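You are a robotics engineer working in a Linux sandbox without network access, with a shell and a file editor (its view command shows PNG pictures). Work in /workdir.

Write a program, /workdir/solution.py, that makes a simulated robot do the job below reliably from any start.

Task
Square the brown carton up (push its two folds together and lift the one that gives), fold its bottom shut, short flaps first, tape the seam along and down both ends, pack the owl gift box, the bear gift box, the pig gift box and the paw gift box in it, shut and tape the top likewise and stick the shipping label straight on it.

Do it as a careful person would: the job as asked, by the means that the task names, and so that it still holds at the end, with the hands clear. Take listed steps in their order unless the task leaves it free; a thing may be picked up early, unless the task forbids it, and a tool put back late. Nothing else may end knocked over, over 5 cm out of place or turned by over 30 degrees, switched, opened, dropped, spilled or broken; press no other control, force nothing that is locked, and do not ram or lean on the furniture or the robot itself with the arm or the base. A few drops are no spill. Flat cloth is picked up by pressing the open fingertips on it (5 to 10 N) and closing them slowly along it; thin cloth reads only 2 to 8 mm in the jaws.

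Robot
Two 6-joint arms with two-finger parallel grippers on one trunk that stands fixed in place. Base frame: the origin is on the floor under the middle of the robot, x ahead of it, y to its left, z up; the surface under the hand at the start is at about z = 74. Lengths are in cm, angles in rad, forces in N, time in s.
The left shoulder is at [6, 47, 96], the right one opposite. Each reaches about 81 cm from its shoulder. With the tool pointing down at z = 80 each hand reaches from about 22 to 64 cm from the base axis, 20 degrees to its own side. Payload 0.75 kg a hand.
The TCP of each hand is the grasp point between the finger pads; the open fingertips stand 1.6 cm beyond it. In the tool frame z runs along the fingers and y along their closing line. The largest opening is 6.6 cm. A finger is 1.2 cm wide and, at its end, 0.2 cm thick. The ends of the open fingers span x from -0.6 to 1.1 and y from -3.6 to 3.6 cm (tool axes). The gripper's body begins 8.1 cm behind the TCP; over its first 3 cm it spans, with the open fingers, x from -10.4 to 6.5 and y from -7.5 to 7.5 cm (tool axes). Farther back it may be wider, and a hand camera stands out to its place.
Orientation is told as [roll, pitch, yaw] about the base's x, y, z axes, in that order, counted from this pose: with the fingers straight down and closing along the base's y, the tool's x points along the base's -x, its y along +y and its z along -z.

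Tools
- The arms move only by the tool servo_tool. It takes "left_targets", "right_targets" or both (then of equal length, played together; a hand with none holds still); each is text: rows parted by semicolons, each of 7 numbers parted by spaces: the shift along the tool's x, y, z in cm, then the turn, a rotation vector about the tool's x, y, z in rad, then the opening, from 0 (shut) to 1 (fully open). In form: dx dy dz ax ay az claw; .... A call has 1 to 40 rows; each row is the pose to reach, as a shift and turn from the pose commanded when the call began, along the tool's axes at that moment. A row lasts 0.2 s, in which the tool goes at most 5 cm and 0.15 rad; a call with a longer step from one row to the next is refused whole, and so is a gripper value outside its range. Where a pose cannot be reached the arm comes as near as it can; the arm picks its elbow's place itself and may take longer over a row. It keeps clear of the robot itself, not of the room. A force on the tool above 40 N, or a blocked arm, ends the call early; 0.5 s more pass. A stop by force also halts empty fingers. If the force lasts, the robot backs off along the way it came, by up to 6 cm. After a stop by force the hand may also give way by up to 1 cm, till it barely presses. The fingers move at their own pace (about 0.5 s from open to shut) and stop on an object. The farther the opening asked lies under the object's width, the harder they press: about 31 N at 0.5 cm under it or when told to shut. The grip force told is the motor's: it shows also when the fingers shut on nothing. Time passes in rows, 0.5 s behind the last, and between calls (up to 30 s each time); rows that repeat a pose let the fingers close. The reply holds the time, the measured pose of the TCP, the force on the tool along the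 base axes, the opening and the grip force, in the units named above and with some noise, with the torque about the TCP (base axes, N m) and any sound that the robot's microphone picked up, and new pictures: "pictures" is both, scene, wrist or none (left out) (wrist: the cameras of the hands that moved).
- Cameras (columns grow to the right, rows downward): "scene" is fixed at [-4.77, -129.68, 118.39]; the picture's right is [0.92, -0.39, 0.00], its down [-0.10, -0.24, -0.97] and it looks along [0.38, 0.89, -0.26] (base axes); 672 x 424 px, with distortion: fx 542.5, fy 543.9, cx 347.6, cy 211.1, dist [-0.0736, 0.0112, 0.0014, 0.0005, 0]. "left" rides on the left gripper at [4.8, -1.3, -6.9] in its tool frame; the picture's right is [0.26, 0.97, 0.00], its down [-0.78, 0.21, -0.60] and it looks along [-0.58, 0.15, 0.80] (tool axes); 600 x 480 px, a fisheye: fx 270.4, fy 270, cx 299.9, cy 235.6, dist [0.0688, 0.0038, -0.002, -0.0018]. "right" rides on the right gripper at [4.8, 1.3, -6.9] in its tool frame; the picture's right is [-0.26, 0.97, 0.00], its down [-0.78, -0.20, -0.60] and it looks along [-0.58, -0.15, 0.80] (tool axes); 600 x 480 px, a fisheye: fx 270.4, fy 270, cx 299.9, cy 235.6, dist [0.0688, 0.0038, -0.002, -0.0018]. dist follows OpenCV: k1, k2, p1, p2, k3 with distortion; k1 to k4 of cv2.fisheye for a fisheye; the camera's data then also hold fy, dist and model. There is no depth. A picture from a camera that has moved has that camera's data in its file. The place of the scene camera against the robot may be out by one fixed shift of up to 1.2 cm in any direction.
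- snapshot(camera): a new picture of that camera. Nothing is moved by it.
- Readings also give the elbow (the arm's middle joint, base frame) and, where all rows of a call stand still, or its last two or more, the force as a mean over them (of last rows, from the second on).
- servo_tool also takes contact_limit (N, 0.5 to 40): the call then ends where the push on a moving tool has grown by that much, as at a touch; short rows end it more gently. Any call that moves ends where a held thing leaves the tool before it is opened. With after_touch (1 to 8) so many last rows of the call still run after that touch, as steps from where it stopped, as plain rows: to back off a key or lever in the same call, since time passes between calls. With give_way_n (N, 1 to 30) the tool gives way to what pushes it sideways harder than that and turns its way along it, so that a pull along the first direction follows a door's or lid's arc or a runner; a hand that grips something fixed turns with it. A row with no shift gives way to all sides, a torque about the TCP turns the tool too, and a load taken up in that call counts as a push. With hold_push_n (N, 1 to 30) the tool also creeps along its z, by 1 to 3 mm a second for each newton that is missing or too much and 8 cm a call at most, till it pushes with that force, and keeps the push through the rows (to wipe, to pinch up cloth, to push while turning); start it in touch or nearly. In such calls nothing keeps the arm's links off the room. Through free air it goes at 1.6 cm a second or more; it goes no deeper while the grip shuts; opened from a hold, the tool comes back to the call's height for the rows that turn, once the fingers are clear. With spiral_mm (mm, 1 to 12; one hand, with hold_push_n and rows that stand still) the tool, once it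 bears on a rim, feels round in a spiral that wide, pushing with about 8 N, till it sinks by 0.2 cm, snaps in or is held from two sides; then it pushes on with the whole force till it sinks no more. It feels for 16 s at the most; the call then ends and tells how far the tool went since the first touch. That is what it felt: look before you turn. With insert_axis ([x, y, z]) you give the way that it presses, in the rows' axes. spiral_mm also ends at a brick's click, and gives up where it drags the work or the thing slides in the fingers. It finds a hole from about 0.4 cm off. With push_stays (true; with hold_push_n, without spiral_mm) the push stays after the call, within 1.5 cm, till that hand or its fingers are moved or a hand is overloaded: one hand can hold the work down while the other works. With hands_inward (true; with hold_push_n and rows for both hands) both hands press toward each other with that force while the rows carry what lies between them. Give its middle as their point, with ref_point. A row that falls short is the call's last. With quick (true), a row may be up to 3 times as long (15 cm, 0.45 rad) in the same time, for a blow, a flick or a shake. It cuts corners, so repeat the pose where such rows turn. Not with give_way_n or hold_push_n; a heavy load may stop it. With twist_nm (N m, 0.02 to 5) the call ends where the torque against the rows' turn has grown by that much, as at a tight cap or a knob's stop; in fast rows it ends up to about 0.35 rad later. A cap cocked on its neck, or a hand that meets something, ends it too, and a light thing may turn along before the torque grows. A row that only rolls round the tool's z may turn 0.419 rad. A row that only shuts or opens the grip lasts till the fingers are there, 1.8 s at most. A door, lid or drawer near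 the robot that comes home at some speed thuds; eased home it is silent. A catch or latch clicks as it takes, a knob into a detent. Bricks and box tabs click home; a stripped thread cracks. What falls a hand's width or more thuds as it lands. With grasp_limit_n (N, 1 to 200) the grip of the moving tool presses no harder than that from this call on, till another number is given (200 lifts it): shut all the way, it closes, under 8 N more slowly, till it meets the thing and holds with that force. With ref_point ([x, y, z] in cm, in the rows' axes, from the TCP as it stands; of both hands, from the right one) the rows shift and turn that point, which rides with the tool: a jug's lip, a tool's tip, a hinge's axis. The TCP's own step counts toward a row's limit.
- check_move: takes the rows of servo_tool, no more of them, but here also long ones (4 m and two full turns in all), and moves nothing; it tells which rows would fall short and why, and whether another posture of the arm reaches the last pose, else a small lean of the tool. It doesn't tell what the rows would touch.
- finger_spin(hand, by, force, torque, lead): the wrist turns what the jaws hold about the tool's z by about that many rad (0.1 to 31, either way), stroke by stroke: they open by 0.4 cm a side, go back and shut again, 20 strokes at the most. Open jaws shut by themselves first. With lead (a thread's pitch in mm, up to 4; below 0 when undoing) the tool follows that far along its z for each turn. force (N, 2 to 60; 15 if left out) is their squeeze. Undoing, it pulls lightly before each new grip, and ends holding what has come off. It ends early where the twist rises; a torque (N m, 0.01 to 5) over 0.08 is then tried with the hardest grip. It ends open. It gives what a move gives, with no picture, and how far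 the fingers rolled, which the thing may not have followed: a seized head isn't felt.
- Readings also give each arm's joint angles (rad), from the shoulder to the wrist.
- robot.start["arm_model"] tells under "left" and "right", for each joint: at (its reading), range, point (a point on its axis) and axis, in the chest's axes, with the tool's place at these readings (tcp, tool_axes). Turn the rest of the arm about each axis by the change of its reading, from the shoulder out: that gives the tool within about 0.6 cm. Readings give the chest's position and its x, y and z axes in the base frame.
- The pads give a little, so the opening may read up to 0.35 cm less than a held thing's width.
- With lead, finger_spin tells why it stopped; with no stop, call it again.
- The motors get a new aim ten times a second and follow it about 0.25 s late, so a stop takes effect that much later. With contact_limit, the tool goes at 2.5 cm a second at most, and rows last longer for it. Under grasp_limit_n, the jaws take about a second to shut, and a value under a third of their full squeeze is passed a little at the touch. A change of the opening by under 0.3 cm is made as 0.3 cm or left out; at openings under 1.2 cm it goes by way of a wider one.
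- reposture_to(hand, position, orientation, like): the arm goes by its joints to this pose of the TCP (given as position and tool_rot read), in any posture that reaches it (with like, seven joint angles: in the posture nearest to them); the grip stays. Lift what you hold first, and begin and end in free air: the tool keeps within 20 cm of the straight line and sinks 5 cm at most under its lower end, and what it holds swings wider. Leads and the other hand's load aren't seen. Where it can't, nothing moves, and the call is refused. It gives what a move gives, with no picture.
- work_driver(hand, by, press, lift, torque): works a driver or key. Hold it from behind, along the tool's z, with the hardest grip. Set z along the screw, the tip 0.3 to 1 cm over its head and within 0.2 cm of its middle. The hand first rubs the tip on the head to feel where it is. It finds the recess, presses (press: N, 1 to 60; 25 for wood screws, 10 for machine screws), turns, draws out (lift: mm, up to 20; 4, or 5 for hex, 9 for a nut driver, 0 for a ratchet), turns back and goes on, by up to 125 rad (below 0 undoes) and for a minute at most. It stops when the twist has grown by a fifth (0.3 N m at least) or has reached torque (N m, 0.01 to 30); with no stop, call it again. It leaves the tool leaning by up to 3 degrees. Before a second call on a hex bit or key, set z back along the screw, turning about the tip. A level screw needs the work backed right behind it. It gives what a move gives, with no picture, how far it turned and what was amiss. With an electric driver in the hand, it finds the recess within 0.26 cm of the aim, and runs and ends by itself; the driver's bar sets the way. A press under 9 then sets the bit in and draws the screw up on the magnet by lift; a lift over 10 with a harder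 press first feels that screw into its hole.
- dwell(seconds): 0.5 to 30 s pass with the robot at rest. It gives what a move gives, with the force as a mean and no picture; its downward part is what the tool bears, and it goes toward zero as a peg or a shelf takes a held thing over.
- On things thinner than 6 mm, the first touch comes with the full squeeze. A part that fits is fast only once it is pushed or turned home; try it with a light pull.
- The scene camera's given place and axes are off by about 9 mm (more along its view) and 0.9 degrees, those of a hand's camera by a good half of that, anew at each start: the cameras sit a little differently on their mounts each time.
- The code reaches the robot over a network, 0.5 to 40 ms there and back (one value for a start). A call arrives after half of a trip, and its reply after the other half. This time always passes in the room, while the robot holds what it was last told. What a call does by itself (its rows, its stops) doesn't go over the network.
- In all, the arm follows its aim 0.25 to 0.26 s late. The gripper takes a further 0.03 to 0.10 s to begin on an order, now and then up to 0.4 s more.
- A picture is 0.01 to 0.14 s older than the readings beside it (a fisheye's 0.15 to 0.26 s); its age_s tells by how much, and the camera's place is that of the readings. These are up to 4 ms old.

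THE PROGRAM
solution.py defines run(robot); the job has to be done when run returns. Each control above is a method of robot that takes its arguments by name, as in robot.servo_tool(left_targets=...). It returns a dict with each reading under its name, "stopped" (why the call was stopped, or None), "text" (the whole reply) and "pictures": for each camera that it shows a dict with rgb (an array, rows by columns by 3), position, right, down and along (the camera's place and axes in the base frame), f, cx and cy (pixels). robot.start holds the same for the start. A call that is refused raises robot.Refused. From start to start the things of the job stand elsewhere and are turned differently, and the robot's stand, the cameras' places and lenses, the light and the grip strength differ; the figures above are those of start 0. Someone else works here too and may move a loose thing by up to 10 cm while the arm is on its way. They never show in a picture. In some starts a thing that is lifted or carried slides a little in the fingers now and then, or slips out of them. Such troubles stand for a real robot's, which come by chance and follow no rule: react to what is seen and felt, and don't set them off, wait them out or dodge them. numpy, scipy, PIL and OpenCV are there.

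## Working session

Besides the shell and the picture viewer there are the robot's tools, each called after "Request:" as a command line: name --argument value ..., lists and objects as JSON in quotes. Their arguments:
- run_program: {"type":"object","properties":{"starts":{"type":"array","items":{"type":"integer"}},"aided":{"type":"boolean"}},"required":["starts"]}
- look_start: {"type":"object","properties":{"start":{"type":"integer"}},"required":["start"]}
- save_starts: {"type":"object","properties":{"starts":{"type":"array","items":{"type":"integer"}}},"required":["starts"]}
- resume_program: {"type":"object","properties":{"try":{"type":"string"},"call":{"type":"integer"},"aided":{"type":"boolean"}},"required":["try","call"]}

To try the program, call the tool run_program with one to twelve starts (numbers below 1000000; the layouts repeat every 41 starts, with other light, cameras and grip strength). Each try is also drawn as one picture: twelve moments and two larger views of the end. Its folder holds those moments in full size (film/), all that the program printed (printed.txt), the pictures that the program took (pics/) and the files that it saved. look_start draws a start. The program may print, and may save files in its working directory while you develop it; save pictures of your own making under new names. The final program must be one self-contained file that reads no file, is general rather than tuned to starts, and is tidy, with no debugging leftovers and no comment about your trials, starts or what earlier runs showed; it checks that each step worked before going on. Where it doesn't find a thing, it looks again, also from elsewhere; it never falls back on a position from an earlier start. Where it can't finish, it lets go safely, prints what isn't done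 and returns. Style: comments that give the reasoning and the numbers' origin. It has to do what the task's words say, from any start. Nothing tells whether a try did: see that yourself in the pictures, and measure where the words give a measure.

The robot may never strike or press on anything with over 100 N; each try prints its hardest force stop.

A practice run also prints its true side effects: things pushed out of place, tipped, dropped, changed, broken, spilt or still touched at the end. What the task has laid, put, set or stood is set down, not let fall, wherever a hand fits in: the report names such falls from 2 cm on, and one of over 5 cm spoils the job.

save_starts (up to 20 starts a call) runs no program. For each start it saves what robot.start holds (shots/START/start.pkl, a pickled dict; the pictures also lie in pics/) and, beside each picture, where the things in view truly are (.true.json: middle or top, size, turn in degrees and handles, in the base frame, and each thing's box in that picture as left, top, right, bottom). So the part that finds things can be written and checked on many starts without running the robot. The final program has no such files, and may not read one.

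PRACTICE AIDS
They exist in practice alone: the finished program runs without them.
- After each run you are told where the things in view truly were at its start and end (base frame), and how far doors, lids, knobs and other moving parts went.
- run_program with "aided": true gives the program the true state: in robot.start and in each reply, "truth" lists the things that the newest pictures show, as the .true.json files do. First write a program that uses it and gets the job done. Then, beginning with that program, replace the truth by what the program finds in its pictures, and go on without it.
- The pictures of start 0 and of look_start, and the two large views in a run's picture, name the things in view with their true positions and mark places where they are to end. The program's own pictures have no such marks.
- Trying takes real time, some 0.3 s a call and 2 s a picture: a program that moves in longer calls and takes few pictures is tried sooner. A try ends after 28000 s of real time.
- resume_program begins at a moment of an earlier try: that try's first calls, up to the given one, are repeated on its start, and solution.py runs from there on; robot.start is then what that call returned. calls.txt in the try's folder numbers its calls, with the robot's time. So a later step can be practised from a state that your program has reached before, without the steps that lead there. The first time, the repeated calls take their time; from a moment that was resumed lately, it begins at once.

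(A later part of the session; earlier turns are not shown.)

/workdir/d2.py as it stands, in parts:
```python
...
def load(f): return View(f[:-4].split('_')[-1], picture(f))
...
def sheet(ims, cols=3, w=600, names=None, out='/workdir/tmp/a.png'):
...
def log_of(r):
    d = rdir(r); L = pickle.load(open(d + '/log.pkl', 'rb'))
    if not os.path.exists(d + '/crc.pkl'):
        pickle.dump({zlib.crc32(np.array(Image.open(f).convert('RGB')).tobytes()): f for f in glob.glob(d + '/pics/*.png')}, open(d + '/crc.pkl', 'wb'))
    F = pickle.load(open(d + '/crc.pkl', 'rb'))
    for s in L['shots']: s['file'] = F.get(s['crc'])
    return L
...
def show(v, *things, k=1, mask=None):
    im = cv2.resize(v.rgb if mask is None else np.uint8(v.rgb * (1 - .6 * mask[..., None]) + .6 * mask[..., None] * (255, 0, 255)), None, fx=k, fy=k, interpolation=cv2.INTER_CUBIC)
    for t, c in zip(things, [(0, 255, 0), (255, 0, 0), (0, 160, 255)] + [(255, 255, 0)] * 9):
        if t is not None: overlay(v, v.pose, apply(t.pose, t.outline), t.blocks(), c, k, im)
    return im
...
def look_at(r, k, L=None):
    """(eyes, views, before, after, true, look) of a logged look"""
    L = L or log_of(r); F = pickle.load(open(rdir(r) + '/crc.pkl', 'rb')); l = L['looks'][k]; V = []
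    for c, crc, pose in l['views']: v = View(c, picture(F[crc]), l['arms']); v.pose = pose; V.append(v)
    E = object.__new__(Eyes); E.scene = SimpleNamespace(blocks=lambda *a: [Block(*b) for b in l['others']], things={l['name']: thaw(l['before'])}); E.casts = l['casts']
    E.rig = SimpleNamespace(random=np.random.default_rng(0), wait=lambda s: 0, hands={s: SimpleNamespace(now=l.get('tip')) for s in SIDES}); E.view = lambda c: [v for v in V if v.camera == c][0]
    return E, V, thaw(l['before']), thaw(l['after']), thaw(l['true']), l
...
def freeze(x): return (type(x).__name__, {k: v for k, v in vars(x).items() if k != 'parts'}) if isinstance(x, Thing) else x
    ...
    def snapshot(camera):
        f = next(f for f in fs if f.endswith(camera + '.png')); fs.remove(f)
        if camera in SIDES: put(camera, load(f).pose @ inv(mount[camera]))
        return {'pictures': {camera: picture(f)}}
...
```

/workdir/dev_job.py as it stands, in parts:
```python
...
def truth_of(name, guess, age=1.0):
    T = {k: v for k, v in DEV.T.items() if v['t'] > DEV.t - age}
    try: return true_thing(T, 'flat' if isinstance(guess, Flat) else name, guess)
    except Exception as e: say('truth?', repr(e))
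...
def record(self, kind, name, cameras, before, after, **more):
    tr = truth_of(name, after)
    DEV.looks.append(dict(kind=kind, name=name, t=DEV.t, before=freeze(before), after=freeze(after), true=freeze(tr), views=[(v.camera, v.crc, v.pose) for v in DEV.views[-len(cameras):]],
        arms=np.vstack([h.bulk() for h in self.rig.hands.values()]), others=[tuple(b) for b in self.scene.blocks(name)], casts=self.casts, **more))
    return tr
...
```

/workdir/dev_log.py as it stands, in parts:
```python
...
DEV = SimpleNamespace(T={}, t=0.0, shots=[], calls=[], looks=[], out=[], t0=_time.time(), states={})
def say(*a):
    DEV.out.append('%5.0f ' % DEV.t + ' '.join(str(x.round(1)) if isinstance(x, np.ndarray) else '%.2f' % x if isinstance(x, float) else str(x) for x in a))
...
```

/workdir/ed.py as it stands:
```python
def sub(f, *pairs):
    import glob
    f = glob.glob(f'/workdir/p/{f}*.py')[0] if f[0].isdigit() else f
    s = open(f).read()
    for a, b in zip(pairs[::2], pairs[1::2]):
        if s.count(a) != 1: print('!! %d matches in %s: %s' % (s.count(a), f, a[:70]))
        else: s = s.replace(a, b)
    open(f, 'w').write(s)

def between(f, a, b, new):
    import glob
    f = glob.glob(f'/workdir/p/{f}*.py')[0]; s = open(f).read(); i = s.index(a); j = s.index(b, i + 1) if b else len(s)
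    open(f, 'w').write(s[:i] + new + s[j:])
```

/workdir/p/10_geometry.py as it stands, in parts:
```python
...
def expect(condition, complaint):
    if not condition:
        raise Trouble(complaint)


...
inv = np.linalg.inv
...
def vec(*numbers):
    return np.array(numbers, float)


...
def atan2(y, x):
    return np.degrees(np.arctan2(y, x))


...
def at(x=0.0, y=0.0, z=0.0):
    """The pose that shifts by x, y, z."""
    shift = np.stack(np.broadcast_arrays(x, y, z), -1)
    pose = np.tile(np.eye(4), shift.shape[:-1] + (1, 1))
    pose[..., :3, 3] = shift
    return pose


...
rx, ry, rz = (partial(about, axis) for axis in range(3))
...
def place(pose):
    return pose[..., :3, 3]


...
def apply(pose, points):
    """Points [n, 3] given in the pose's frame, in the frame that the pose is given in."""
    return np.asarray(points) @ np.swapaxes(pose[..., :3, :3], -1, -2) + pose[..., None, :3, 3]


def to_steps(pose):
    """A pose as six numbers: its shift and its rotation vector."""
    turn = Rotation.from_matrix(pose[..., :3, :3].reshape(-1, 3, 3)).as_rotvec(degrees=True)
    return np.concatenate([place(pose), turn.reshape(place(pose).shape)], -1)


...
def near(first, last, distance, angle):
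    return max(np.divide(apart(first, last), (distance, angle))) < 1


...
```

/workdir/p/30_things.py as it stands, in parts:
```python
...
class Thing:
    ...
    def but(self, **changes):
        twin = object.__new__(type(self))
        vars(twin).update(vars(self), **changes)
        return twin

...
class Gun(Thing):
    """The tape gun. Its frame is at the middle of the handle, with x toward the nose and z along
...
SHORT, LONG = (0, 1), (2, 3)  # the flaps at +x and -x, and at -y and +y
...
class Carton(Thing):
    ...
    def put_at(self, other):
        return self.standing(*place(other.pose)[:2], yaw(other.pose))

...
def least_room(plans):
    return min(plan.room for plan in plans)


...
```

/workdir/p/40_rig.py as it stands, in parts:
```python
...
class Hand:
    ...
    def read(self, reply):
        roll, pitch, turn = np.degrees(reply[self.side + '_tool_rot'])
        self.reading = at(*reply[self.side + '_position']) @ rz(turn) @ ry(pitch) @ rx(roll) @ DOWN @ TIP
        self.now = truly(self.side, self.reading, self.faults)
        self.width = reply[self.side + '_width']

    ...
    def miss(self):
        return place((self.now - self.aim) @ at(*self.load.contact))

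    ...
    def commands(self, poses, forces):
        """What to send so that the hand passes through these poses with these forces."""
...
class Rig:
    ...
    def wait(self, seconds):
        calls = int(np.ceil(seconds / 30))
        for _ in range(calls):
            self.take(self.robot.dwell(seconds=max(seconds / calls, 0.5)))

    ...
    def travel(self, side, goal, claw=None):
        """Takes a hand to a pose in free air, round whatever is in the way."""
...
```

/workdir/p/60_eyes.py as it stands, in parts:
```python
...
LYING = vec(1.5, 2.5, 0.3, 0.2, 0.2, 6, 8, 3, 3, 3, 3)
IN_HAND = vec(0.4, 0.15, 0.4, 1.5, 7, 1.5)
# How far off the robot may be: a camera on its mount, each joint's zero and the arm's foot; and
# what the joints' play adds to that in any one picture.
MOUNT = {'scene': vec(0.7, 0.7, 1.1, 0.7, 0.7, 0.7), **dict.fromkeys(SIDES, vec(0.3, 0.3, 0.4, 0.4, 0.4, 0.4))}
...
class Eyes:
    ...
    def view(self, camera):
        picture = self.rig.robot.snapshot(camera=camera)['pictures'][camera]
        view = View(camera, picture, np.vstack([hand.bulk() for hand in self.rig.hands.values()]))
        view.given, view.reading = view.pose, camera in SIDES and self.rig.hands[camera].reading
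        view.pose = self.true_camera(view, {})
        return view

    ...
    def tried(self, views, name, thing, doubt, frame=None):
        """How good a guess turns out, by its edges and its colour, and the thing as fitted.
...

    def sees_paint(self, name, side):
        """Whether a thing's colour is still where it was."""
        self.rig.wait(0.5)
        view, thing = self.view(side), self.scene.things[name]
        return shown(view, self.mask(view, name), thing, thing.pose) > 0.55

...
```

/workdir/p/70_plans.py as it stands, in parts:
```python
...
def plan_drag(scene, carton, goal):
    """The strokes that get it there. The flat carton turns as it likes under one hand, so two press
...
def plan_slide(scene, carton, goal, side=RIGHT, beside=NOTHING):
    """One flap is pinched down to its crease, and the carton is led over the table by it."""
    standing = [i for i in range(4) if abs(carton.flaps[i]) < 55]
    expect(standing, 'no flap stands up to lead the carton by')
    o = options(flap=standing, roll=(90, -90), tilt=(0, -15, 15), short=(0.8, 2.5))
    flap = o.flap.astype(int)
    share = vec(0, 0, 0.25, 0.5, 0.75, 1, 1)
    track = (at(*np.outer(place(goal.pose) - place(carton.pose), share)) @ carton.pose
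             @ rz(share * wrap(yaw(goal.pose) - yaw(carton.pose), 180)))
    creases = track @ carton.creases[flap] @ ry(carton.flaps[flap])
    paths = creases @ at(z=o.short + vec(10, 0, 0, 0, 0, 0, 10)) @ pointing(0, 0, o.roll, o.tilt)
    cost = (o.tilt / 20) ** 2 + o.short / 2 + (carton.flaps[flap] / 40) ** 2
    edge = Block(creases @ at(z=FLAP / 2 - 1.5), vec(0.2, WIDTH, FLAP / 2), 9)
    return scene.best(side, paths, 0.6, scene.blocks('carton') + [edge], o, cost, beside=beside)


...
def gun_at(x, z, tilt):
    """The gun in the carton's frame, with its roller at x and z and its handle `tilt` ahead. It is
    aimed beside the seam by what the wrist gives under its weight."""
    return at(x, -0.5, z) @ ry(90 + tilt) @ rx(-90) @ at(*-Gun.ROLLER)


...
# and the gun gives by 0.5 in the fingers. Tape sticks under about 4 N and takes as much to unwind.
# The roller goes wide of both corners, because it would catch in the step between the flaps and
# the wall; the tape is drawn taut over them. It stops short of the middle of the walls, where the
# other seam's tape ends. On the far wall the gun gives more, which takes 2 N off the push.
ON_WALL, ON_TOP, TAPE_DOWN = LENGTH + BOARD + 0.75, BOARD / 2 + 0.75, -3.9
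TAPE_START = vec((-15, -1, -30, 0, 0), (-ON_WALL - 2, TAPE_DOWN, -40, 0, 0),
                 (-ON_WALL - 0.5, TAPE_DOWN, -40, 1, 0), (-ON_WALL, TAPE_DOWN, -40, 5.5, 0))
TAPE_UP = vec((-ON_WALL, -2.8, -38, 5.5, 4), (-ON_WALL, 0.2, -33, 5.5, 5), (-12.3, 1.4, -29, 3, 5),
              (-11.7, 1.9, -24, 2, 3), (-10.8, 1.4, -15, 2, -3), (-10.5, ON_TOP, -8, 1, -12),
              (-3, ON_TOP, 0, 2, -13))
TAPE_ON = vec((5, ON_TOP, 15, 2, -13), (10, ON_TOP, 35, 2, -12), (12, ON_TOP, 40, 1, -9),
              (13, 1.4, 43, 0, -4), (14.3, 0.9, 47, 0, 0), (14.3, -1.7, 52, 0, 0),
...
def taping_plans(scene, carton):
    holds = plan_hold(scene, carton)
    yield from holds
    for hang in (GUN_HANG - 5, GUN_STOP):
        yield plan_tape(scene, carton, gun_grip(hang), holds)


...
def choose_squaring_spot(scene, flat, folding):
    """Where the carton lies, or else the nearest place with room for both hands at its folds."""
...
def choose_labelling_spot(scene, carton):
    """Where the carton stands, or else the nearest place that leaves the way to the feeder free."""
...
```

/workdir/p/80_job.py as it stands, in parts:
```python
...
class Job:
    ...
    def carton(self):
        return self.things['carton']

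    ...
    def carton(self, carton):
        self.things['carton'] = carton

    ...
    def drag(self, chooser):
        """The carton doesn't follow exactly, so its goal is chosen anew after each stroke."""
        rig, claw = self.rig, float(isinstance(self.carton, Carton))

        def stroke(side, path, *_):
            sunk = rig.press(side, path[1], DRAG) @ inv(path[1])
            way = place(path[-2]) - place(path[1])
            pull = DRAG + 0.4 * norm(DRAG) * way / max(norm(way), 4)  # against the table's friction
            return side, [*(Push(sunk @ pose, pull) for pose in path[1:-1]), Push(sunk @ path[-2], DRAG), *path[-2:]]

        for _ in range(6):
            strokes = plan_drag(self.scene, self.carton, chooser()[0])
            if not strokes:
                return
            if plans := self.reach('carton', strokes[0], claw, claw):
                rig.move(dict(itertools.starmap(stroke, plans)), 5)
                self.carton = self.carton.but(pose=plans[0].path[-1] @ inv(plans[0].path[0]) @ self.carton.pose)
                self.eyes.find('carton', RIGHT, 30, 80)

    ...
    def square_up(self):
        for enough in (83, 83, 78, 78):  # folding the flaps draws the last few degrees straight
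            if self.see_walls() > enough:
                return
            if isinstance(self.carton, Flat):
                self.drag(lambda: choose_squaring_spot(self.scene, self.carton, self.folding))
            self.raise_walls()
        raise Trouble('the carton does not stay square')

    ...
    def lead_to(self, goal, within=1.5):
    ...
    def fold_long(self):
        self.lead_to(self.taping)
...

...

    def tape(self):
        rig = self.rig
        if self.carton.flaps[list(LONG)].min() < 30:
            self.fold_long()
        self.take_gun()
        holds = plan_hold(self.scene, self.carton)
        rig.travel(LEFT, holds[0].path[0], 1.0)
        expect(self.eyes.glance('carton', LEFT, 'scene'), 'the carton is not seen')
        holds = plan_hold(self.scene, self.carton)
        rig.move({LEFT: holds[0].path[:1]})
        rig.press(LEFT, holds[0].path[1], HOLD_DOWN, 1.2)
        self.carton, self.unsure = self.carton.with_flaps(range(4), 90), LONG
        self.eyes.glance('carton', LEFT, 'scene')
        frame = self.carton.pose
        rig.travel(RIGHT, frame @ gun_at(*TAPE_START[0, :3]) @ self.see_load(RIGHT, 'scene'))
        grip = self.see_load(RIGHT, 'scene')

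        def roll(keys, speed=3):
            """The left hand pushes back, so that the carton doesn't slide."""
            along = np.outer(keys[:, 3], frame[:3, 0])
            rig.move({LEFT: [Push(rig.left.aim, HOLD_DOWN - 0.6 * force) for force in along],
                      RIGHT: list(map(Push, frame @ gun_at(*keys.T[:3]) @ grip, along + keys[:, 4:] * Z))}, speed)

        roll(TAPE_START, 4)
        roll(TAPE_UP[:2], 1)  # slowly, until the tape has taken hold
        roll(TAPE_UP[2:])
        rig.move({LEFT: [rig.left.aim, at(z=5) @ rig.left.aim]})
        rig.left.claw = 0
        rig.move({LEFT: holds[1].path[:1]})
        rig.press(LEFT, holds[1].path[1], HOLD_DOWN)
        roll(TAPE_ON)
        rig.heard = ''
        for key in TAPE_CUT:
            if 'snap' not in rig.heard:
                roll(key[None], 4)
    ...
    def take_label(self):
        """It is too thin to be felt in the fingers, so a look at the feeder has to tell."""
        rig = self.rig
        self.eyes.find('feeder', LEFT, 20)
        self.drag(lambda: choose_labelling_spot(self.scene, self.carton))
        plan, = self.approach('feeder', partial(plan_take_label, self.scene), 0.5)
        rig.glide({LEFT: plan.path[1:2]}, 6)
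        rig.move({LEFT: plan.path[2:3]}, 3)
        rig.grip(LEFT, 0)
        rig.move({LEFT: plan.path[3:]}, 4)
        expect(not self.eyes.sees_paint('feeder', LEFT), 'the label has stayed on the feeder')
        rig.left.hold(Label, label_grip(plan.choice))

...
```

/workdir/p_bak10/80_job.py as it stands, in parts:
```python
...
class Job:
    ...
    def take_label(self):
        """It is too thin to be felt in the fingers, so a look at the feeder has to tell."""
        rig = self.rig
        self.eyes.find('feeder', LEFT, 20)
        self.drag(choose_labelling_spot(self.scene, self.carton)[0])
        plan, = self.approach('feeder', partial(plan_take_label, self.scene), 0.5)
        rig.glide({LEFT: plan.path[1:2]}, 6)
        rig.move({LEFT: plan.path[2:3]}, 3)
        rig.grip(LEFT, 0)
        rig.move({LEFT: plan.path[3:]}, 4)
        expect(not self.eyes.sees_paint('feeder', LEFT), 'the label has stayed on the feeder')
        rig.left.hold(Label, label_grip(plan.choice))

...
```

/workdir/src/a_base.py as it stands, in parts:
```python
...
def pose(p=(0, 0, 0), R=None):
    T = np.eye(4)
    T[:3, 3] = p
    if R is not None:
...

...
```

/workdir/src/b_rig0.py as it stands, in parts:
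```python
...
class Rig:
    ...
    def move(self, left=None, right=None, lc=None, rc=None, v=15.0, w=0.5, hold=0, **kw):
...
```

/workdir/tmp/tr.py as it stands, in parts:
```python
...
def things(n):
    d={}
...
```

```bash
cd /workdir && export OMP_NUM_THREADS=1 OPENBLAS_NUM_THREADS=1 && cat > tmp/e.py <<'EOF'
from ed import *
sub('70', """TAPE_UP = vec((-ON_WALL, -2.8, -38, 5.5, 4), (-ON_WALL, 0.2, -33, 5.5, 5), (-12.3, 1.4, -29, 3, 5),
              (-11.7, 1.9, -24, 2, 3), (-10.8, 1.4, -15, 2, -3), (-10.5, ON_TOP, -8, 1, -12),
              (-3, ON_TOP, 0, 2, -13))
""", """TAPE_UP = vec((-ON_WALL, -2.8, -38, 5.5, 4), (-ON_WALL, 0.2, -33, 5.5, 5), (-12.3, 1.5, -29, 3, 5),
              (-11.3, 2.2, -24, 2, 3), (-9.4, 1.6, -15, 2, -1), (-8.8, ON_TOP, -8, 2, -12),
              (-3, ON_TOP, 0, 2, -13))
""", """# The roller goes wide of both corners, because it would catch in the step between the flaps and
# the wall; the tape is drawn taut over them. It stops short of the middle of the walls, where the
# other seam's tape ends. On the far wall the gun gives more, which takes 2 N off the push.
""", """# The roller goes wide of both corners, because it would catch in the step between the flaps and
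# the wall; the tape is drawn taut over them. It comes down 2.5 cm inside the edge, not to be
# pressed off it, and stops short of the middle of the walls, where the other seam's tape ends.
# On the far wall the gun gives more, which takes 2 N off the push.
""")
sub('60', """    def sees_paint(self""", """    def roller_aside(self, gun):
        \"\"\"How far the roller runs beside the seam. The left camera has both before it.\"\"\"
        self.rig.wait(0.5)
        merit, seen = self.tried([self.view(LEFT)], 'gun', gun, ROLLING, gun.pose @ at(*Gun.ROLLER))
        return apply(inv(self.scene.things['carton'].pose) @ (seen if merit > 0.6 else gun).pose, [Gun.ROLLER])[0, 1]

    def sees_paint(self""", """IN_HAND = vec(0.4, 0.15, 0.4, 1.5, 7, 1.5)
""", """IN_HAND = vec(0.4, 0.15, 0.4, 1.5, 7, 1.5)
ROLLING = vec(0.4, 1.0, 0.8, 1.5, 2.5, 2.5)  # the gun, about its roller
""")
sub('80', """        roll(TAPE_UP[2:])
""", """        for keys in (TAPE_UP[2:-1], TAPE_UP[-1:]):
            roll(keys)
            expect(rig.right.miss[2] > -1.3, 'the roller has not got onto the top')
            # The gun swivels in the fingers, and tape sticks only within 1.5 cm of the seam.
            frame = frame @ at(0, -np.clip(self.eyes.roller_aside(Gun(rig.right.now @ inv(grip))), -1, 1))
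""")
EOF
PYTHONPATH=. python3 tmp/e.py; cat > add_tape.py <<'EOF'

_send0 = Rig.send
def gun_told(G, F):
    g = inv(F) @ G; R = g[:3, :3]
    return np.r_[place(g @ at(*Gun.ROLLER))], np.r_[atan2(-R[0, 0], -R[2, 0]), np.degrees(np.arcsin(R[2, 2])), np.degrees(np.arcsin(R[0, 2]))].round().astype(int)
def gun_truth(rig):
    rig.robot.snapshot(camera='scene'); C = rig.scene.things['carton']; G = rig.right.now @ inv(rig.right.load.grip)
    if not truth_of('gun', Gun(G), .3): rig.robot.snapshot(camera='right')
    return C, truth_of('carton', C) or C, G, truth_of('gun', Gun(G), .3)
def send_traced(self, commands, **limits):
    f = sys._getframe(); names = []
    while f: names.append(f.f_code.co_name); f = f.f_back
    if names[1:3] != ['move', 'roll']: return _send0(self, commands, **limits)
    n = len(commands[LEFT]); k = int(np.ceil(n / np.ceil(n / 14))); out = []
    for a in range(0, n, k):
        try: _send0(self, {s: c[a:a + k] for s, c in commands.items()}, **limits)
        finally:
            C, tr, G, tg = gun_truth(self)
            if tg: out += [gun_told(tg.pose, tr.pose)[0], 'b%.1f' % gun_told(G, C.pose)[0][1]]
    say(' ROLL', *out, 'C', to_steps(inv(C.pose) @ tr.pose)[[0, 1, 5]])
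    return False
import sys
Rig.send = send_traced
_aside = Eyes.roller_aside
def aside(self, gun):
    DEV.merits = []; r = _aside(self, gun); m = DEV.merits[-1]; record(self, 'aside', 'gun', [LEFT], gun, DEV.tried[-1], carton=freeze(self.scene.things['carton']))
    C, tr, G, tg = gun_truth(self.rig); DEV.looks[-1].update(y=tg and gun_told(tg.pose, tr.pose)[0][1])
    say('#%d ASIDE' % (len(DEV.looks) - 1), r, 'merit', m, 'true', DEV.looks[-1]['y']); return r
Eyes.roller_aside = aside
EOF
python3 mkf.py 121 212 611 16 16 'C(taping,100,100,55,55,fl=True)' add_tape.py
```

```text
folding [ 36.  -10.   92.1] 143 skew 0.0 flaps [0. 0. 0. 0.] taping [ 36.  -10.   92.1] 143 skew 0.0 flaps [0. 0. 0. 0.] packing [34.   6.  84.3] 95 skew 0.0 flaps [-20. -20. -45. -45.]
```

Request:
resume_program --try "121_start212" --call 611 --aided true

```text
start 212: the program ran to its end; ended at 1684 s after 191 calls; force stops 0; side effects: none; picture: runs/124_start212/film.png
truly, at the start (base frame, cm): brown carton middle [41.5, -18.0, 74.2], turned -90.0 degrees; owl gift box middle [45.4, 19.7, 76.1], turned 169.0 degrees; brown carton inside top [37.0, -18.0, 82.3], turned -90.0 degrees; bear gift box middle [30.8, 16.7, 75.6], turned 104.0 degrees; pig gift box middle [44.1, -1.3, 75.7], turned 10.0 degrees; paw gift box middle [41.7, 8.1, 75.4], turned -12.0 degrees; shipping label middle [53.5, 6.5, 81.5], turned -90.0 degrees; brown carton left wall middle [41.5, -15.0, 74.8], turned to 2.0 degrees (shut 90.0, open 0.0); brown carton left bottom flap middle [32.8, -15.0, 74.8], turned to 0.0 degrees (shut 90.0, open 0.0); brown carton front bottom flap middle [32.4, -18.0, 74.2], turned to 0.0 degrees (shut 90.0, open 0.0); brown carton left top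 flap middle [50.2, -15.0, 74.8], turned to 0.0 degrees (shut 90.0, open 0.0); brown carton front top flap middle [50.6, -18.0, 74.2], turned to 0.0 degrees (shut 90.0, open 0.0); brown carton back wall middle [41.5, -34.0, 75.1], turned to 178.0 degrees (shut 90.0, open 0.0); brown carton back bottom flap middle [32.4, -34.0, 75.1], turned to 0.0 degrees (shut 90.0, open 0.0); label feeder middle [56.1, 6.5, 77.7], turned -90.0 degrees; brown carton right wall middle [41.5, -37.0, 74.5], turned to 2.0 degrees (shut 90.0, open 0.0)
truly, at the end (base frame, cm): brown carton middle [31.1, -16.2, 79.2], turned 142.0 degrees; shipping label middle [53.5, 6.5, 81.5], turned -90.0 degrees; little owl middle [31.5, 46.0, 75.9], turned -90.0 degrees; brown carton front top flap middle [33.6, -13.0, 84.3], turned to 90.8 degrees (shut 90.0, open 0.0); picket fence middle [39.5, 47.5, 75.9], turned -90.0 degrees; brown carton left top flap middle [41.8, -14.2, 83.3], turned to 98.1 degrees (shut 90.0, open 0.0); picket fence middle [47.0, 46.0, 75.9], turned -90.0 degrees; brown carton left wall middle [45.0, -16.7, 79.2], turned to 90.6 degrees (shut 90.0, open 0.0); brown carton back top flap middle [38.8, -6.6, 84.3], turned to 90.7 degrees (shut 90.0, open 0.0); brown carton right top flap middle [30.5, -5.4, 83.2], turned to 99.5 degrees (shut 90.0, open 0.0); cottage roof middle [51.0, 60.5, 78.3], turned -90.0 degrees; red tape gun middle [46.4, -61.8, 76.9], turned 13.0 degrees
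truly, parts that move: brown carton left wall turns from 90 (shut) to 0 (open) degrees: 2 at the start, 2 to 90.7 on the way, 90.6 at the end; brown carton left bottom flap turns from 90 (shut) to 0 (open) degrees: 0 at the start, 0 to 89.9 on the way, 89.7 at the end; brown carton front bottom flap turns from 90 (shut) to 0 (open) degrees: 0 at the start, 0 to 90.1 on the way, 90 at the end; brown carton left top flap turns from 90 (shut) to 0 (open) degrees: 0 at the start, 0 to 98.1 on the way, 98.1 at the end; brown carton front top flap turns from 90 (shut) to 0 (open) degrees: 0 at the start, 0 to 90.9 on the way, 90.8 at the end; brown carton back wall turns from 90 (shut) to 0 (open) degrees: 178 at the start, 89.4 to 178 on the way, 89.4 at the end; brown carton back bottom flap turns from 90 (shut) to 0 (open) degrees: 0 at the start, 0 to 90 on the way, 90 at the end; brown carton right wall turns from 90 (shut) to 0 (open) degrees: 2 at the start, 2 to 90.6 on the way, 90.6 at the end
Could not tape the top: the tape has not stuck all along
Done.
```

```bash
cd /workdir && grep -v "heard rip$" $(ls -d runs/* | tail -1)/out.txt; cat > tmp/as.py <<'EOF'
exec(open('/workdir/d2.py').read())
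ims = []
for a in sys.argv[1:]:
    r = tuple(map(int, a.split('.'))); L = log_of(r)
    for k, l in enumerate(L['looks']):
        if l['kind'] == 'aside':
            E, V, b, af, t, l = look_at(r, k, L); ims.append(show(V[0], af, b)[::-1, ::-1])
sheet(ims, 4 if len(ims) > 2 else 2, 600 if len(ims) < 3 else 450)
EOF
python3 tmp/as.py 124.212
```

```text
 1346 == 16 tape the top
 1352 #0 see gun rs 1.21 err [0.4 0.5 0.  0.5]
 1360 #1 see gun rs 1.26 err [0.5 0.4 0.  0.8]
 1365   width 2.17 miss [ 0.2 -0.2  0.1]
 1372 #2 see carton ls 1.05 err [-0.1  0.3  0.1  0. ] [0 0 3 1 0] true [ 36.1  -9.6  84.2 141.9] [-1 97 96 54 54]
 1378   press left [0.  0.  0.1]
 1380 #3 see carton ls 0.95 err [-0.3  0.6  0.1 -0.2] [ 0 -7 -6 -1 -1] true [ 36.1  -9.5  84.2 141.9] [-1 97 96 91 91]
 1381 #4 grip gun 1.05 [-0.  -0.1  0.1  0.3  0.2  1.1] roller err [0.5 0.7 8.1]
 1390 #5 grip gun 0.92 [-0.   0.  -0.1 -0.6 -1.1  0.7] roller err [ 0.   0.4 -0. ]
 1394 heard rip, snap, rip
 1394  ROLL [-12.6   0.3  -5.4] b0.4 C [-0.5  0.3  0.3]
 1396 heard snap, rip, rip
 1402  ROLL [-12.6  -0.2  -3.7] b0.3 [-12.5  -0.2  -1.9] b0.2 [-12.7  -0.3  -0.8] b0.0 C [-0.5  0.3  0.2]
 1408 heard rip, rip
 1408  ROLL [-9.  -1.2  1.4] b-0.6 [-7.  -1.   1.4] b-0.3 C [-0.5  0.3  0.2]
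 1409 #6 ASIDE -0.86 merit 0.67 true -1.05
 1412 heard rip, rip
 1412  ROLL [-1.6  0.1  1.4] b0.8 C [-0.5  0.3  0.2]
 1414 #7 ASIDE 0.83 merit 0.57 true 0.06
 1424   press left [0.  0.  0.2]
 1437 heard snap, rip
 1443 heard rip, snap, rip
 1443  ROLL [ 1.6 -0.8  1.4] b-0.0 [ 3.7 -1.6  1.4] b-0.7 [ 8.2 -1.7  1.4] b-0.8 [14.1 -1.2 -0.2] b-0.3 [12.5 -1.3 -2.1] b-0.4 [12.6 -0.7 -5.6] b0.3 C [-0.5  0.3  0.2]
 1445  ROLL [12.6 -0.9 -5.9] b-0.0 C [-0.5  0.3  0.2]
 1446 heard snap
 1446  ROLL [12.9 -1.  -5.8] b-0.0 C [-0.5  0.3  0.2]
 1449  ROLL [17.2 -1.6  4.2] b-0.7 C [-0.5  0.3  0.2]
 1471 #8 grip gun 1.00 [-0.1 -0.   0.1 -0.1 -3.6  0.1] roller err [0.3 0.4 0.1]
 1490 #9 see carton rs 0.88 err [-0.   0.1  0.3  0.4] [ 0 -9 -8 -1  0] true [ 36.   -9.5  84.2 141.9] [-1 99 98 91 91]
 1504 #10 see carton ls 0.85 err [-0.1  0.5  0.1  0. ] [ 0 -9 -8 -1 -1] true [ 36.   -9.5  84.2 141.9] [-1 99 98 91 91]
 1504   sees_tape 0.80 ('left', 1)
 1504 TROUBLE the tape has not stuck all along < tape:2531
 1514 == 16 tape the top
 1521 #11 see gun rs 1.23 err [0.5 0.4 0.  0.8]
 1529 #12 see gun rs 1.26 err [0.5 0.3 0.  1.1]
 1534   width 2.17 miss [-0.1 -0.2 -0.1]
 1541 #13 see carton ls 0.82 err [-0.3  0.5  0.2  0.1] [ 1 -9 -8 -1  0] true [ 36.   -9.5  84.2 141.9] [-1 99 98 91 91]
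 1550   press left [0. 0. 0.]
 1551 #14 see carton ls 0.84 err [-0.1  0.5  0.1  0.1] [ 0 -9 -8 -1  0] true [ 36.2  -9.8  84.2 141.9] [-1 99 98 91 91]
 1556 #15 grip gun 1.06 [ 0.1  0.1 -0.2 -0.8 -0.1  0.1] roller err [0.4 0.6 8.5]
 1565 #16 grip gun 1.01 [ 0.1  0.   0.2  0.8 -1.  -0.1] roller err [ 0.1  0.2 -0.3]
 1568  ROLL [-12.6  -0.1  -4.7] b0.3 C [-0.3  0.3 -0.1]
 1576  ROLL [-12.6  -0.2  -3.4] b0.4 [-12.4  -0.   -1.8] b0.5 [-12.6  -0.2  -0.6] b0.3 C [-0.3  0.3 -0.1]
 1582 heard rip, rip
 1582  ROLL [-8.9 -1.   1.7] b-0.4 [-7.1 -1.1  1.3] b-0.1 C [-0.3  0.3 -0.1]
 1583 #17 ASIDE -0.87 merit 0.65 true -0.94
 1588 heard rip, rip
 1588  ROLL [-3.6 -0.4  1.4] b0.6 [-1.1  0.2  1.4] b1.2 C [-0.3  0.3 -0.1]
 1589 #18 ASIDE 1.16 merit 0.58 true 0.16
 1600   press left [0.  0.  0.2]
 1603 heard rip, rip
 1618 heard rip, rip, snap, rip
 1618  ROLL [ 2.6 -0.5  1.4] b0.2 [ 4.8 -1.4  1.3] b-0.5 [ 8.4 -1.5  1.4] b-0.6 [14.1 -0.9  0.2] b-0.1 [12.7 -0.9 -2. ] b-0.1 [12.7 -0.9 -5.6] b0.3 C [-0.3  0.3 -0.1]
 1620  ROLL [12.6 -0.9 -5.6] b0.1 C [-0.3  0.3 -0.1]
 1622 heard snap
 1622  ROLL [12.8 -0.9 -5.3] b0.2 C [-0.3  0.3 -0.1]
 1624  ROLL [17.  -1.6  4.4] b-0.6 C [-0.3  0.3 -0.1]
 1646 #19 grip gun 0.98 [ 0.1  0.   0.1 -0.3 -4.5 -0.2] roller err [0.3 0.6 0.2]
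 1666 #20 see carton rs 0.90 err [-0.   0.1  0.2  0.5] [  0 -10  -8  -1   0] true [ 36.2  -9.8  84.2 141.9] [ -1 100  98  91  91]
 1676 #21 see carton ls 0.85 err [-0.2  0.5  0.1  0.5] [  0 -10  -8  -1  -1] true [ 36.2  -9.8  84.2 141.9] [ -1 100  98  91  91]
 1684 real 612 s, 110 calls, 82 pictures
```

View /workdir/tmp/a.png

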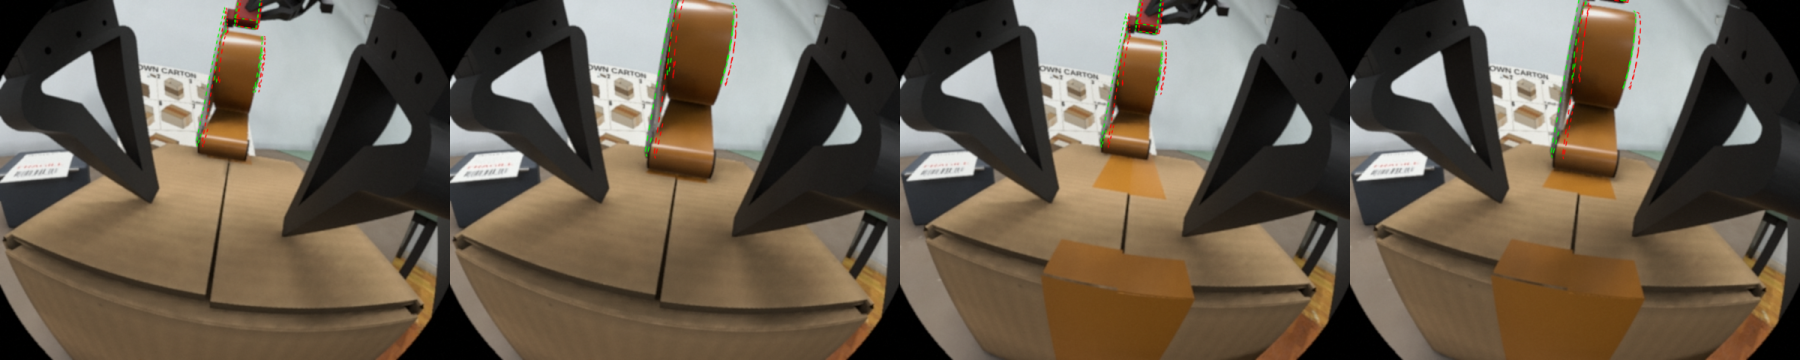

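```bash
cd /workdir && export OMP_NUM_THREADS=1 OPENBLAS_NUM_THREADS=1 && cat > tmp/e.py <<'EOF'
from ed import *
between('60', "    def roller_aside(self", "    def sees_paint(self", '''    def roller_aside(self, gun):
        """How far the roller is across the seam from where it is thought to be. The left camera
        has both before it while that hand holds the flaps."""
        self.rig.wait(0.5)
        roller, across = gun.pose @ at(*Gun.ROLLER), self.scene.things['carton'].pose[:3, 1]
        merit, seen = self.tried([self.view(LEFT)], 'gun', gun, ROLLING, roller)
        return place(seen.pose @ at(*Gun.ROLLER) - roller) @ across * (merit > 0.45)  # end on, it shows few edges

''')
between('80', "        for keys in (TAPE_UP[2:-1], TAPE_UP[-1:]):", "        rig.move({LEFT: [rig.left.aim, at(z=5)", """        roll(TAPE_UP[2:-1])
        expect(rig.right.miss[2] > -1.3, 'the roller has not got onto the top')
        # The gun has swivelled under the push, and tape sticks only within 1.5 cm of the seam.
        frame = frame @ at(0, -np.clip(self.eyes.roller_aside(Gun(rig.right.now @ inv(grip))), -1, 1))
        roll(TAPE_UP[-1:])
""")
sub('80', """    def tape(self):
        rig = self.rig
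        if self.carton.flaps[list(LONG)].min() < 30:
            self.fold_long()
""", """    def taping_spot(self):
        \"\"\"Where the carton stands, if the gun still gets round it there.\"\"\"
        spot = self.carton.put_at(self.taping)
        fine = near(self.carton.pose, spot.pose, 3, 10) or least_room(taping_plans(self.scene, self.carton)) > 0
        return self.carton if fine else spot

    def tape(self):
        rig, folded = self.rig, self.carton.flaps[list(LONG)].min()
        if folded > 80:  # part of a tape holds them
            self.drag(self.taping_spot)
        elif folded < 30 or self.taping_spot() is not self.carton:
            self.fold_long()
""", """'the carton is not seen')
        holds = plan_hold""", """'the carton is not seen')
        expect(self.taping_spot() is self.carton, 'the carton has been moved')
        holds = plan_hold""",
"        frame = self.carton.pose\n        rig.travel(RIGHT, frame", "        frame = self.carton.pose @ at(0, (0, 0.6, -0.6)[self.complaints.count('not stuck') % 3])\n        rig.travel(RIGHT, frame",
"plan_drag(self.scene, self.carton, chooser()[0])", "plan_drag(self.scene, self.carton, chooser())",
"choose_squaring_spot(self.scene, self.carton, self.folding))", "choose_squaring_spot(self.scene, self.carton, self.folding)[0])",
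"choose_labelling_spot(self.scene, self.carton))", "choose_labelling_spot(self.scene, self.carton)[0])")
sub('70', "at(x, -0.5, z) @ ry(90 + tilt)", "at(x, -0.3, z) @ ry(90 + tilt)", "by what the wrist gives under its weight", "by what the arm gives sideways under the push",
"abs(carton.flaps[i]) < 55]", "abs(carton.flaps[i]) < 62]")
EOF
PYTHONPATH=. python3 tmp/e.py; awk 'length > 120 {print FILENAME": "FNR}' p/*.py; cat > tmp/shift.py <<'EOF'

_tape = Job.tape
def tape(self):
    if not hasattr(self, 'shifted'):
        self.shifted = 1
        self.lead_to(self.taping.but(pose=at(2, 8) @ self.taping.pose @ rz(-12)))
    _tape(self)
Job.tape = tape
EOF
python3 mkf.py 121 212 611 16 16 'C(taping,100,100,55,55,fl=True)' add_tape.py tmp/shift.py
```

```text
folding [ 36.  -10.   92.1] 143 skew 0.0 flaps [0. 0. 0. 0.] taping [ 36.  -10.   92.1] 143 skew 0.0 flaps [0. 0. 0. 0.] packing [34.   6.  84.3] 95 skew 0.0 flaps [-20. -20. -45. -45.]
```

Request:
resume_program --try "121_start212" --call 611 --aided true

```text
start 212: the program ran to its end; ended at 1960 s after 302 calls; force stops 0; side effects: none; picture: runs/125_start212/film.png
truly, at the start (base frame, cm): brown carton middle [41.5, -18.0, 74.2], turned -90.0 degrees; owl gift box middle [45.4, 19.7, 76.1], turned 169.0 degrees; brown carton inside top [37.0, -18.0, 82.3], turned -90.0 degrees; bear gift box middle [30.8, 16.7, 75.6], turned 104.0 degrees; pig gift box middle [44.1, -1.3, 75.7], turned 10.0 degrees; paw gift box middle [41.7, 8.1, 75.4], turned -12.0 degrees; shipping label middle [53.5, 6.5, 81.5], turned -90.0 degrees; brown carton left wall middle [41.5, -15.0, 74.8], turned to 2.0 degrees (shut 90.0, open 0.0); brown carton left bottom flap middle [32.8, -15.0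, 74.8], turned to 0.0 degrees (shut 90.0, open 0.0); brown carton front bottom flap middle [32.4, -18.0, 74.2], turned to 0.0 degrees (shut 90.0, open 0.0); brown carton left top flap middle [50.2, -15.0, 74.8], turned to 0.0 degrees (shut 90.0, open 0.0); brown carton front top flap middle [50.6, -18.0, 74.2], turned to 0.0 degrees (shut 90.0, open 0.0); brown carton back wall middle [41.5, -34.0, 75.1], turned to 178.0 degrees (shut 90.0, open 0.0); brown carton back bottom flap middle [32.4, -34.0, 75.1], turned to 0.0 degrees (shut 90.0, open 0.0); label feeder middle [56.1, 6.5, 77.7], turned -90.0 degrees; brown carton right wall middle [41.5, -37.0, 74.5], turned to 2.0 degrees (shut 90.0, open 0.0)
truly, at the end (base frame, cm): brown carton middle [30.6, -20.5, 79.2], turned 155.0 degrees; owl gift box middle [35.8, -10.2, 76.4], turned -115.0 degrees; paw gift box middle [32.7, -16.7, 79.1], turned -115.0 degrees; shipping label middle [53.5, 6.5, 81.5], turned -90.0 degrees; brown carton front top flap middle [31.9, -17.5, 86.7], turned to 53.6 degrees (shut 90.0, open 0.0); little owl middle [31.5, 46.0, 75.9], turned -90.0 degrees; brown carton left top flap middle [40.6, -16.1, 83.5], turned to 95.2 degrees (shut 90.0, open 0.0); picket fence middle [39.5, 47.5, 75.9], turned -90.0 degrees; brown carton back top flap middle [36.3, -8.5, 86.9], turned to 49.6 degrees (shut 90.0, open 0.0); picket fence middle [47.0, 46.0, 75.9], turned -90.0 degrees; brown carton right top flap middle [27.6, -10.1, 83.5], turned to 96.2 degrees (shut 90.0, open 0.0); brown carton left wall middle [44.2, -17.8, 79.2], turned to 90.6 degrees (shut 90.0, open 0.0); brown carton left bottom flap middle [40.6, -16.1, 74.5], turned to 89.7 degrees (shut 90.0, open 0.0); brown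 carton right wall middle [23.9, -8.4, 79.2], turned to 90.6 degrees (shut 90.0, open 0.0); cottage roof middle [51.0, 60.5, 78.3], turned -90.0 degrees; red tape gun middle [46.1, -62.0, 76.9], turned 15.0 degrees
truly, parts that move: brown carton left wall turns from 90 (shut) to 0 (open) degrees: 2 at the start, 2 to 90.7 on the way, 90.6 at the end; brown carton left bottom flap turns from 90 (shut) to 0 (open) degrees: 0 at the start, 0 to 89.9 on the way, 89.7 at the end; brown carton front bottom flap turns from 90 (shut) to 0 (open) degrees: 0 at the start, 0 to 90.1 on the way, 90 at the end; brown carton left top flap turns from 90 (shut) to 0 (open) degrees: 0 at the start, 0 to 96 on the way, 95.2 at the end; brown carton front top flap turns from 90 (shut) to 0 (open) degrees: 0 at the start, 0 to 90.7 on the way, 53.6 at the end; brown carton back wall turns from 90 (shut) to 0 (open) degrees: 178 at the start, 89.3 to 178 on the way, 89.4 at the end; brown carton back bottom flap turns from 90 (shut) to 0 (open) degrees: 0 at the start, 0 to 90 on the way, 90 at the end; brown carton right wall turns from 90 (shut) to 0 (open) degrees: 2 at the start, 2 to 90.7 on the way, 90.6 at the end
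Could not tape the top: the carton does not get to its place
Could not tape the top: the carton does not get to its place
Could not tape the top: the carton has been moved
Could not tape the top: the carton does not get to its place
Could not tape the top: the carton has been moved
Could not tape the top: the carton does not get to its place
Not done: tape the top
```

```bash
cd /workdir && export OMP_NUM_THREADS=1 OPENBLAS_NUM_THREADS=1; grep -v "heard rip$" $(ls -d runs/* | tail -1)/out.txt; python3 mkf.py 121 208 388 7 7 'Carton(None,[90]*4).standing(31.8,0.8,157)' add_tape.py
```

```text
 1346 == 16 tape the top
 1349 #0 see carton ls 1.02 err [-0.2  0.4  0.2  0.2] [-1 -7  5  2  0] true [ 36.1  -9.6  84.2 141.9] [-1 97 96 54 54]
 1360 #1 BAD carton rs 0.98 err [-0.2  0.1  0.1  0. ] [  0 -12 -10   3  -5] true [ 35.7  -9.6  84.2 141.2] [-1 97 96 54 57]
 1366   width 0.27 miss [0.3 0.5 1.4]
 1381 #2 BAD carton ls 0.94 err [-0.1  0.5  0.2  0.1] [ -1 -11  -7   5   0] true [ 33.9  -4.4  84.2 142.8] [-1 97 96 53 54]
 1398 #3 see carton rs 0.93 err [-0.1  0.1  0.1 -0.2] [-1 -6  4  2 -1] true [ 33.2  -4.9  84.2 143. ] [-1 97 96 53 60]
 1406   width 0.33 miss [0.5 0.5 1.4]
 1426 #4 BAD carton ls 0.98 err [-0.1  0.6  0.1  0.7] [ 0 -7 15  1  0] true [ 33.8  -6.3  84.2 129.7] [-1 97 96 48 54]
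 1437 #5 see carton rs 0.92 err [-0.2  0.6 -0.   0.2] [-1 -4 10 -1 -3] true [ 33.8  -6.3  84.2 129.7] [-1 97 96 48 54]
 1441   width 0.24 miss [0.1 0.  0.1]
 1456 #6 BAD carton ls 0.98 err [-0.1  0.6  0.2  0.3] [-1 -7 14  2 -1] true [ 35.4  -5.1  84.2 129.5] [-1 96 96 49 51]
 1466 #7 see carton rs 0.90 err [-0.1  0.4 -0.   0.3] [-1 -3 -1 -1 -1] true [ 35.4  -5.1  84.2 129.5] [-1 96 96 49 51]
 1472   width 0.24 miss [0.1 0.4 0.1]
 1477 TROUBLE the carton does not get to its place < tape:2963
 1483 == 16 tape the top
 1492 #8 see carton ls 0.99 err [-0.   0.5  0.2  0.5] [ 0 -5  2  2 -1] true [ 35.7  -5.1  84.2 129. ] [-1 96 96 49 52]
 1501 #9 BAD carton rs 0.95 err [-0.1  0.2  0.1  0.1] [  0 -12  -2  -1  -2] true [ 35.6  -5.1  84.2 129.2] [-1 96 96 49 53]
 1506   width 0.26 miss [-0.1  0.7  0.4]
 1521 #10 see carton ls 1.01 err [-0.1  0.5  0.2  0.2] [ 0 -8 -5  2  0] true [ 34.2 -12.5  84.2 152.4] [-1 96 96 51 54]
 1530 #11 see carton rs 1.00 err [0.  0.  0.1 0.2] [-1 -7  5 -2 -1] true [ 34.2 -12.5  84.2 152.3] [-1 96 96 51 56]
 1534   width 0.30 miss [ 0.7 -0.1  0.7]
 1548 #12 see carton ls 1.00 err [-0.1  0.4  0.2  0.1] [ 0 -4  3  1  0] true [ 33.7 -13.9  84.2 127.4] [-1 96 95 50 54]
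 1558 #13 BAD carton rs 0.96 err [-0.1  0.3  0.  -0.5] [  0 -12  -5   0  -2] true [ 33.7 -13.9  84.2 127.4] [-1 96 95 50 54]
 1562   width 0.26 miss [-0.1  0.5  0.3]
 1578 #14 see carton ls 1.00 err [-0.   0.5  0.2  0. ] [  0 -11   6   2   0] true [ 34.6 -12.7  84.2 152.9] [-1 96 95 50 54]
 1586 #15 see carton rs 0.97 err [-0.1  0.1  0.2 -0.1] [-1 -2  6 -1 -1] true [ 34.6 -12.7  84.2 152.9] [-1 96 95 50 55]
 1591   width 0.29 miss [ 0.5 -0.1  0.5]
 1596 TROUBLE the carton does not get to its place < tape:2964 tape:2498 fold_long:2439
 1601 == 16 tape the top
 1606 #16 see gun rs 1.26 err [0.4 0.5 0.  0.7]
 1611 #17 see gun rs 1.27 err [0.4 0.4 0.  0.8]
 1615   width 2.17 miss [ 0.2 -0.3  0. ]
 1622 #18 see carton ls 1.00 err [-0.2  0.6  0.1 -0.1] [-1 -2  2  0  0] true [ 34.4 -13.   84.2 128.8] [-1 96 95 51 51]
 1622 TROUBLE the carton has been moved < tape:2964 tape:2503
 1641 #19 grip gun 1.06 [-0.  -0.   0.1 -0.   0.5  1.2] roller err [0.5 0.7 4.8]
 1656 == 16 tape the top
 1667 #20 see carton ls 0.99 err [-0.2  0.4  0.2  0.2] [ 0 -5  2  1  0] true [ 34.4 -13.   84.2 128.8] [-1 96 95 51 51]
 1678 #21 see carton rs 0.95 err [-0.   0.3  0.   0.2] [ 0 -7 -9 -1 -4] true [ 34.  -12.8  84.2 128.5] [-1 96 95 51 54]
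 1682   width 0.26 miss [-0.2  0.5  0.5]
 1697 #22 see carton ls 1.01 err [-0.   0.5  0.2  0.4] [ 0 -7 -6  1  0] true [ 33.6 -13.2  84.2 156.1] [-1 96 95 51 54]
 1706 #23 see carton rs 0.95 err [-0.1  0.1  0.2  0.4] [ 0 -6  9 -2  0] true [ 33.6 -13.2  84.2 156.1] [-1 96 95 51 54]
 1710   width 0.32 miss [ 0.6 -0.1  0.5]
 1724 #24 see carton ls 0.96 err [-0.2  0.5  0.3  0.1] [ 0 -6  4  1  1] true [ 33.6 -13.9  84.2 126.3] [-1 96 95 50 54]
 1736 #25 see carton rs 0.99 err [ 0.   0.3  0.1 -0.5] [  0 -10   1   3  -1] true [ 33.6 -13.9  84.2 126.3] [-1 96 95 50 54]
 1740   width 0.26 miss [-0.1  0.4  0.3]
 1756 #26 see carton ls 0.99 err [-0.1  0.5  0.2 -0.1] [ 0 -8 -6  1  0] true [ 33.9 -13.2  84.2 158.2] [-1 97 95 51 54]
 1765 #27 see carton rs 0.99 err [-0.2  0.2  0.2 -0.1] [-1 -7 -1 -2 -1] true [ 33.9 -13.2  84.2 158.2] [-1 97 95 51 55]
 1769   width 0.29 miss [ 0.5 -0.2  0.5]
 1774 TROUBLE the carton does not get to its place < tape:2964 tape:2498 fold_long:2439
 1779 == 16 tape the top
 1784 #28 see gun rs 1.25 err [0.4 0.4 0.  1.1]
 1788 #29 see gun rs 1.25 err [0.5 0.3 0.  1.4]
 1793   width 2.17 miss [ 0.2 -0.2 -0. ]
 1800 #30 BAD carton ls 1.03 err [-0.2  0.7  0.1 -0.1] [-1 -2  1  1 -1] true [ 34.6 -12.6  84.2 131. ] [-1 96 95 51 54]
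 1800 TROUBLE the carton has been moved < tape:2964 tape:2503
 1818 #31 grip gun 1.00 [ 0.   0.   0.   0.2 -0.5  0.1] roller err [0.4 0.8 4.8]
 1833 == 16 tape the top
 1844 #32 see carton ls 0.99 err [-0.2  0.4  0.2  0.2] [ 0 -5  2  1  0] true [ 34.6 -12.6  84.2 131. ] [-1 96 95 51 54]
 1855 #33 see carton rs 0.95 err [-0.1  0.1  0.2  0.2] [-1  0  2 -1 -1] true [ 34.5 -12.6  84.2 130.8] [-1 96 95 51 54]
 1859   width 0.27 miss [ 0.3 -0.2  0.4]
 1873 #34 see carton ls 0.98 err [-0.1  0.6  0.2  0.7] [ 0 -6  2  1  0] true [ 33.6 -14.2  84.2 125.9] [-1 96 95 46 54]
 1883 #35 BAD carton rs 0.94 err [-0.1  0.4  0.  -0.1] [  0 -13 -10   0  -4] true [ 33.6 -14.2  84.2 125.9] [-1 96 95 46 54]
 1888   width 0.24 miss [-0.   0.3  0.1]
 1903 #36 see carton ls 1.04 err [-0.1  0.5  0.2 -0. ] [ 0 -8  4  4  0] true [ 35.4 -12.2  84.2 149.9] [-1 96 95 46 53]
 1911 #37 BAD carton rs 0.91 err [-0.   0.1  0.1  0.1] [-1 -7 10 15  0] true [ 35.4 -12.2  84.2 149.9] [-1 96 95 46 53]
 1916   width 0.26 miss [ 0.6 -0.1  0.3]
 1929 #38 see carton ls 1.01 err [-0.1  0.5  0.2  0.1] [ 0 -5  3  1  0] true [ 34.  -13.   84.2 128.7] [-1 96 95 50 54]
 1940 #39 see carton rs 0.95 err [-0.   0.3  0.1 -0.3] [ 0 -4 -3  1 -1] true [ 34.  -13.   84.2 128.7] [-1 96 95 50 54]
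 1944   width 0.26 miss [-0.   0.2  0.4]
 1949 TROUBLE the carton does not get to its place < tape:2964 tape:2498 fold_long:2439
 1960 real 774 s, 222 calls, 81 pictures
folding [ 36.  -10.   92.1] 143 skew 0.0 flaps [0. 0. 0. 0.] taping [ 36.  -10.   92.1] 143 skew 0.0 flaps [0. 0. 0. 0.] packing [34.   6.  84.3] 95 skew 0.0 flaps [-20. -20. -45. -45.]
```

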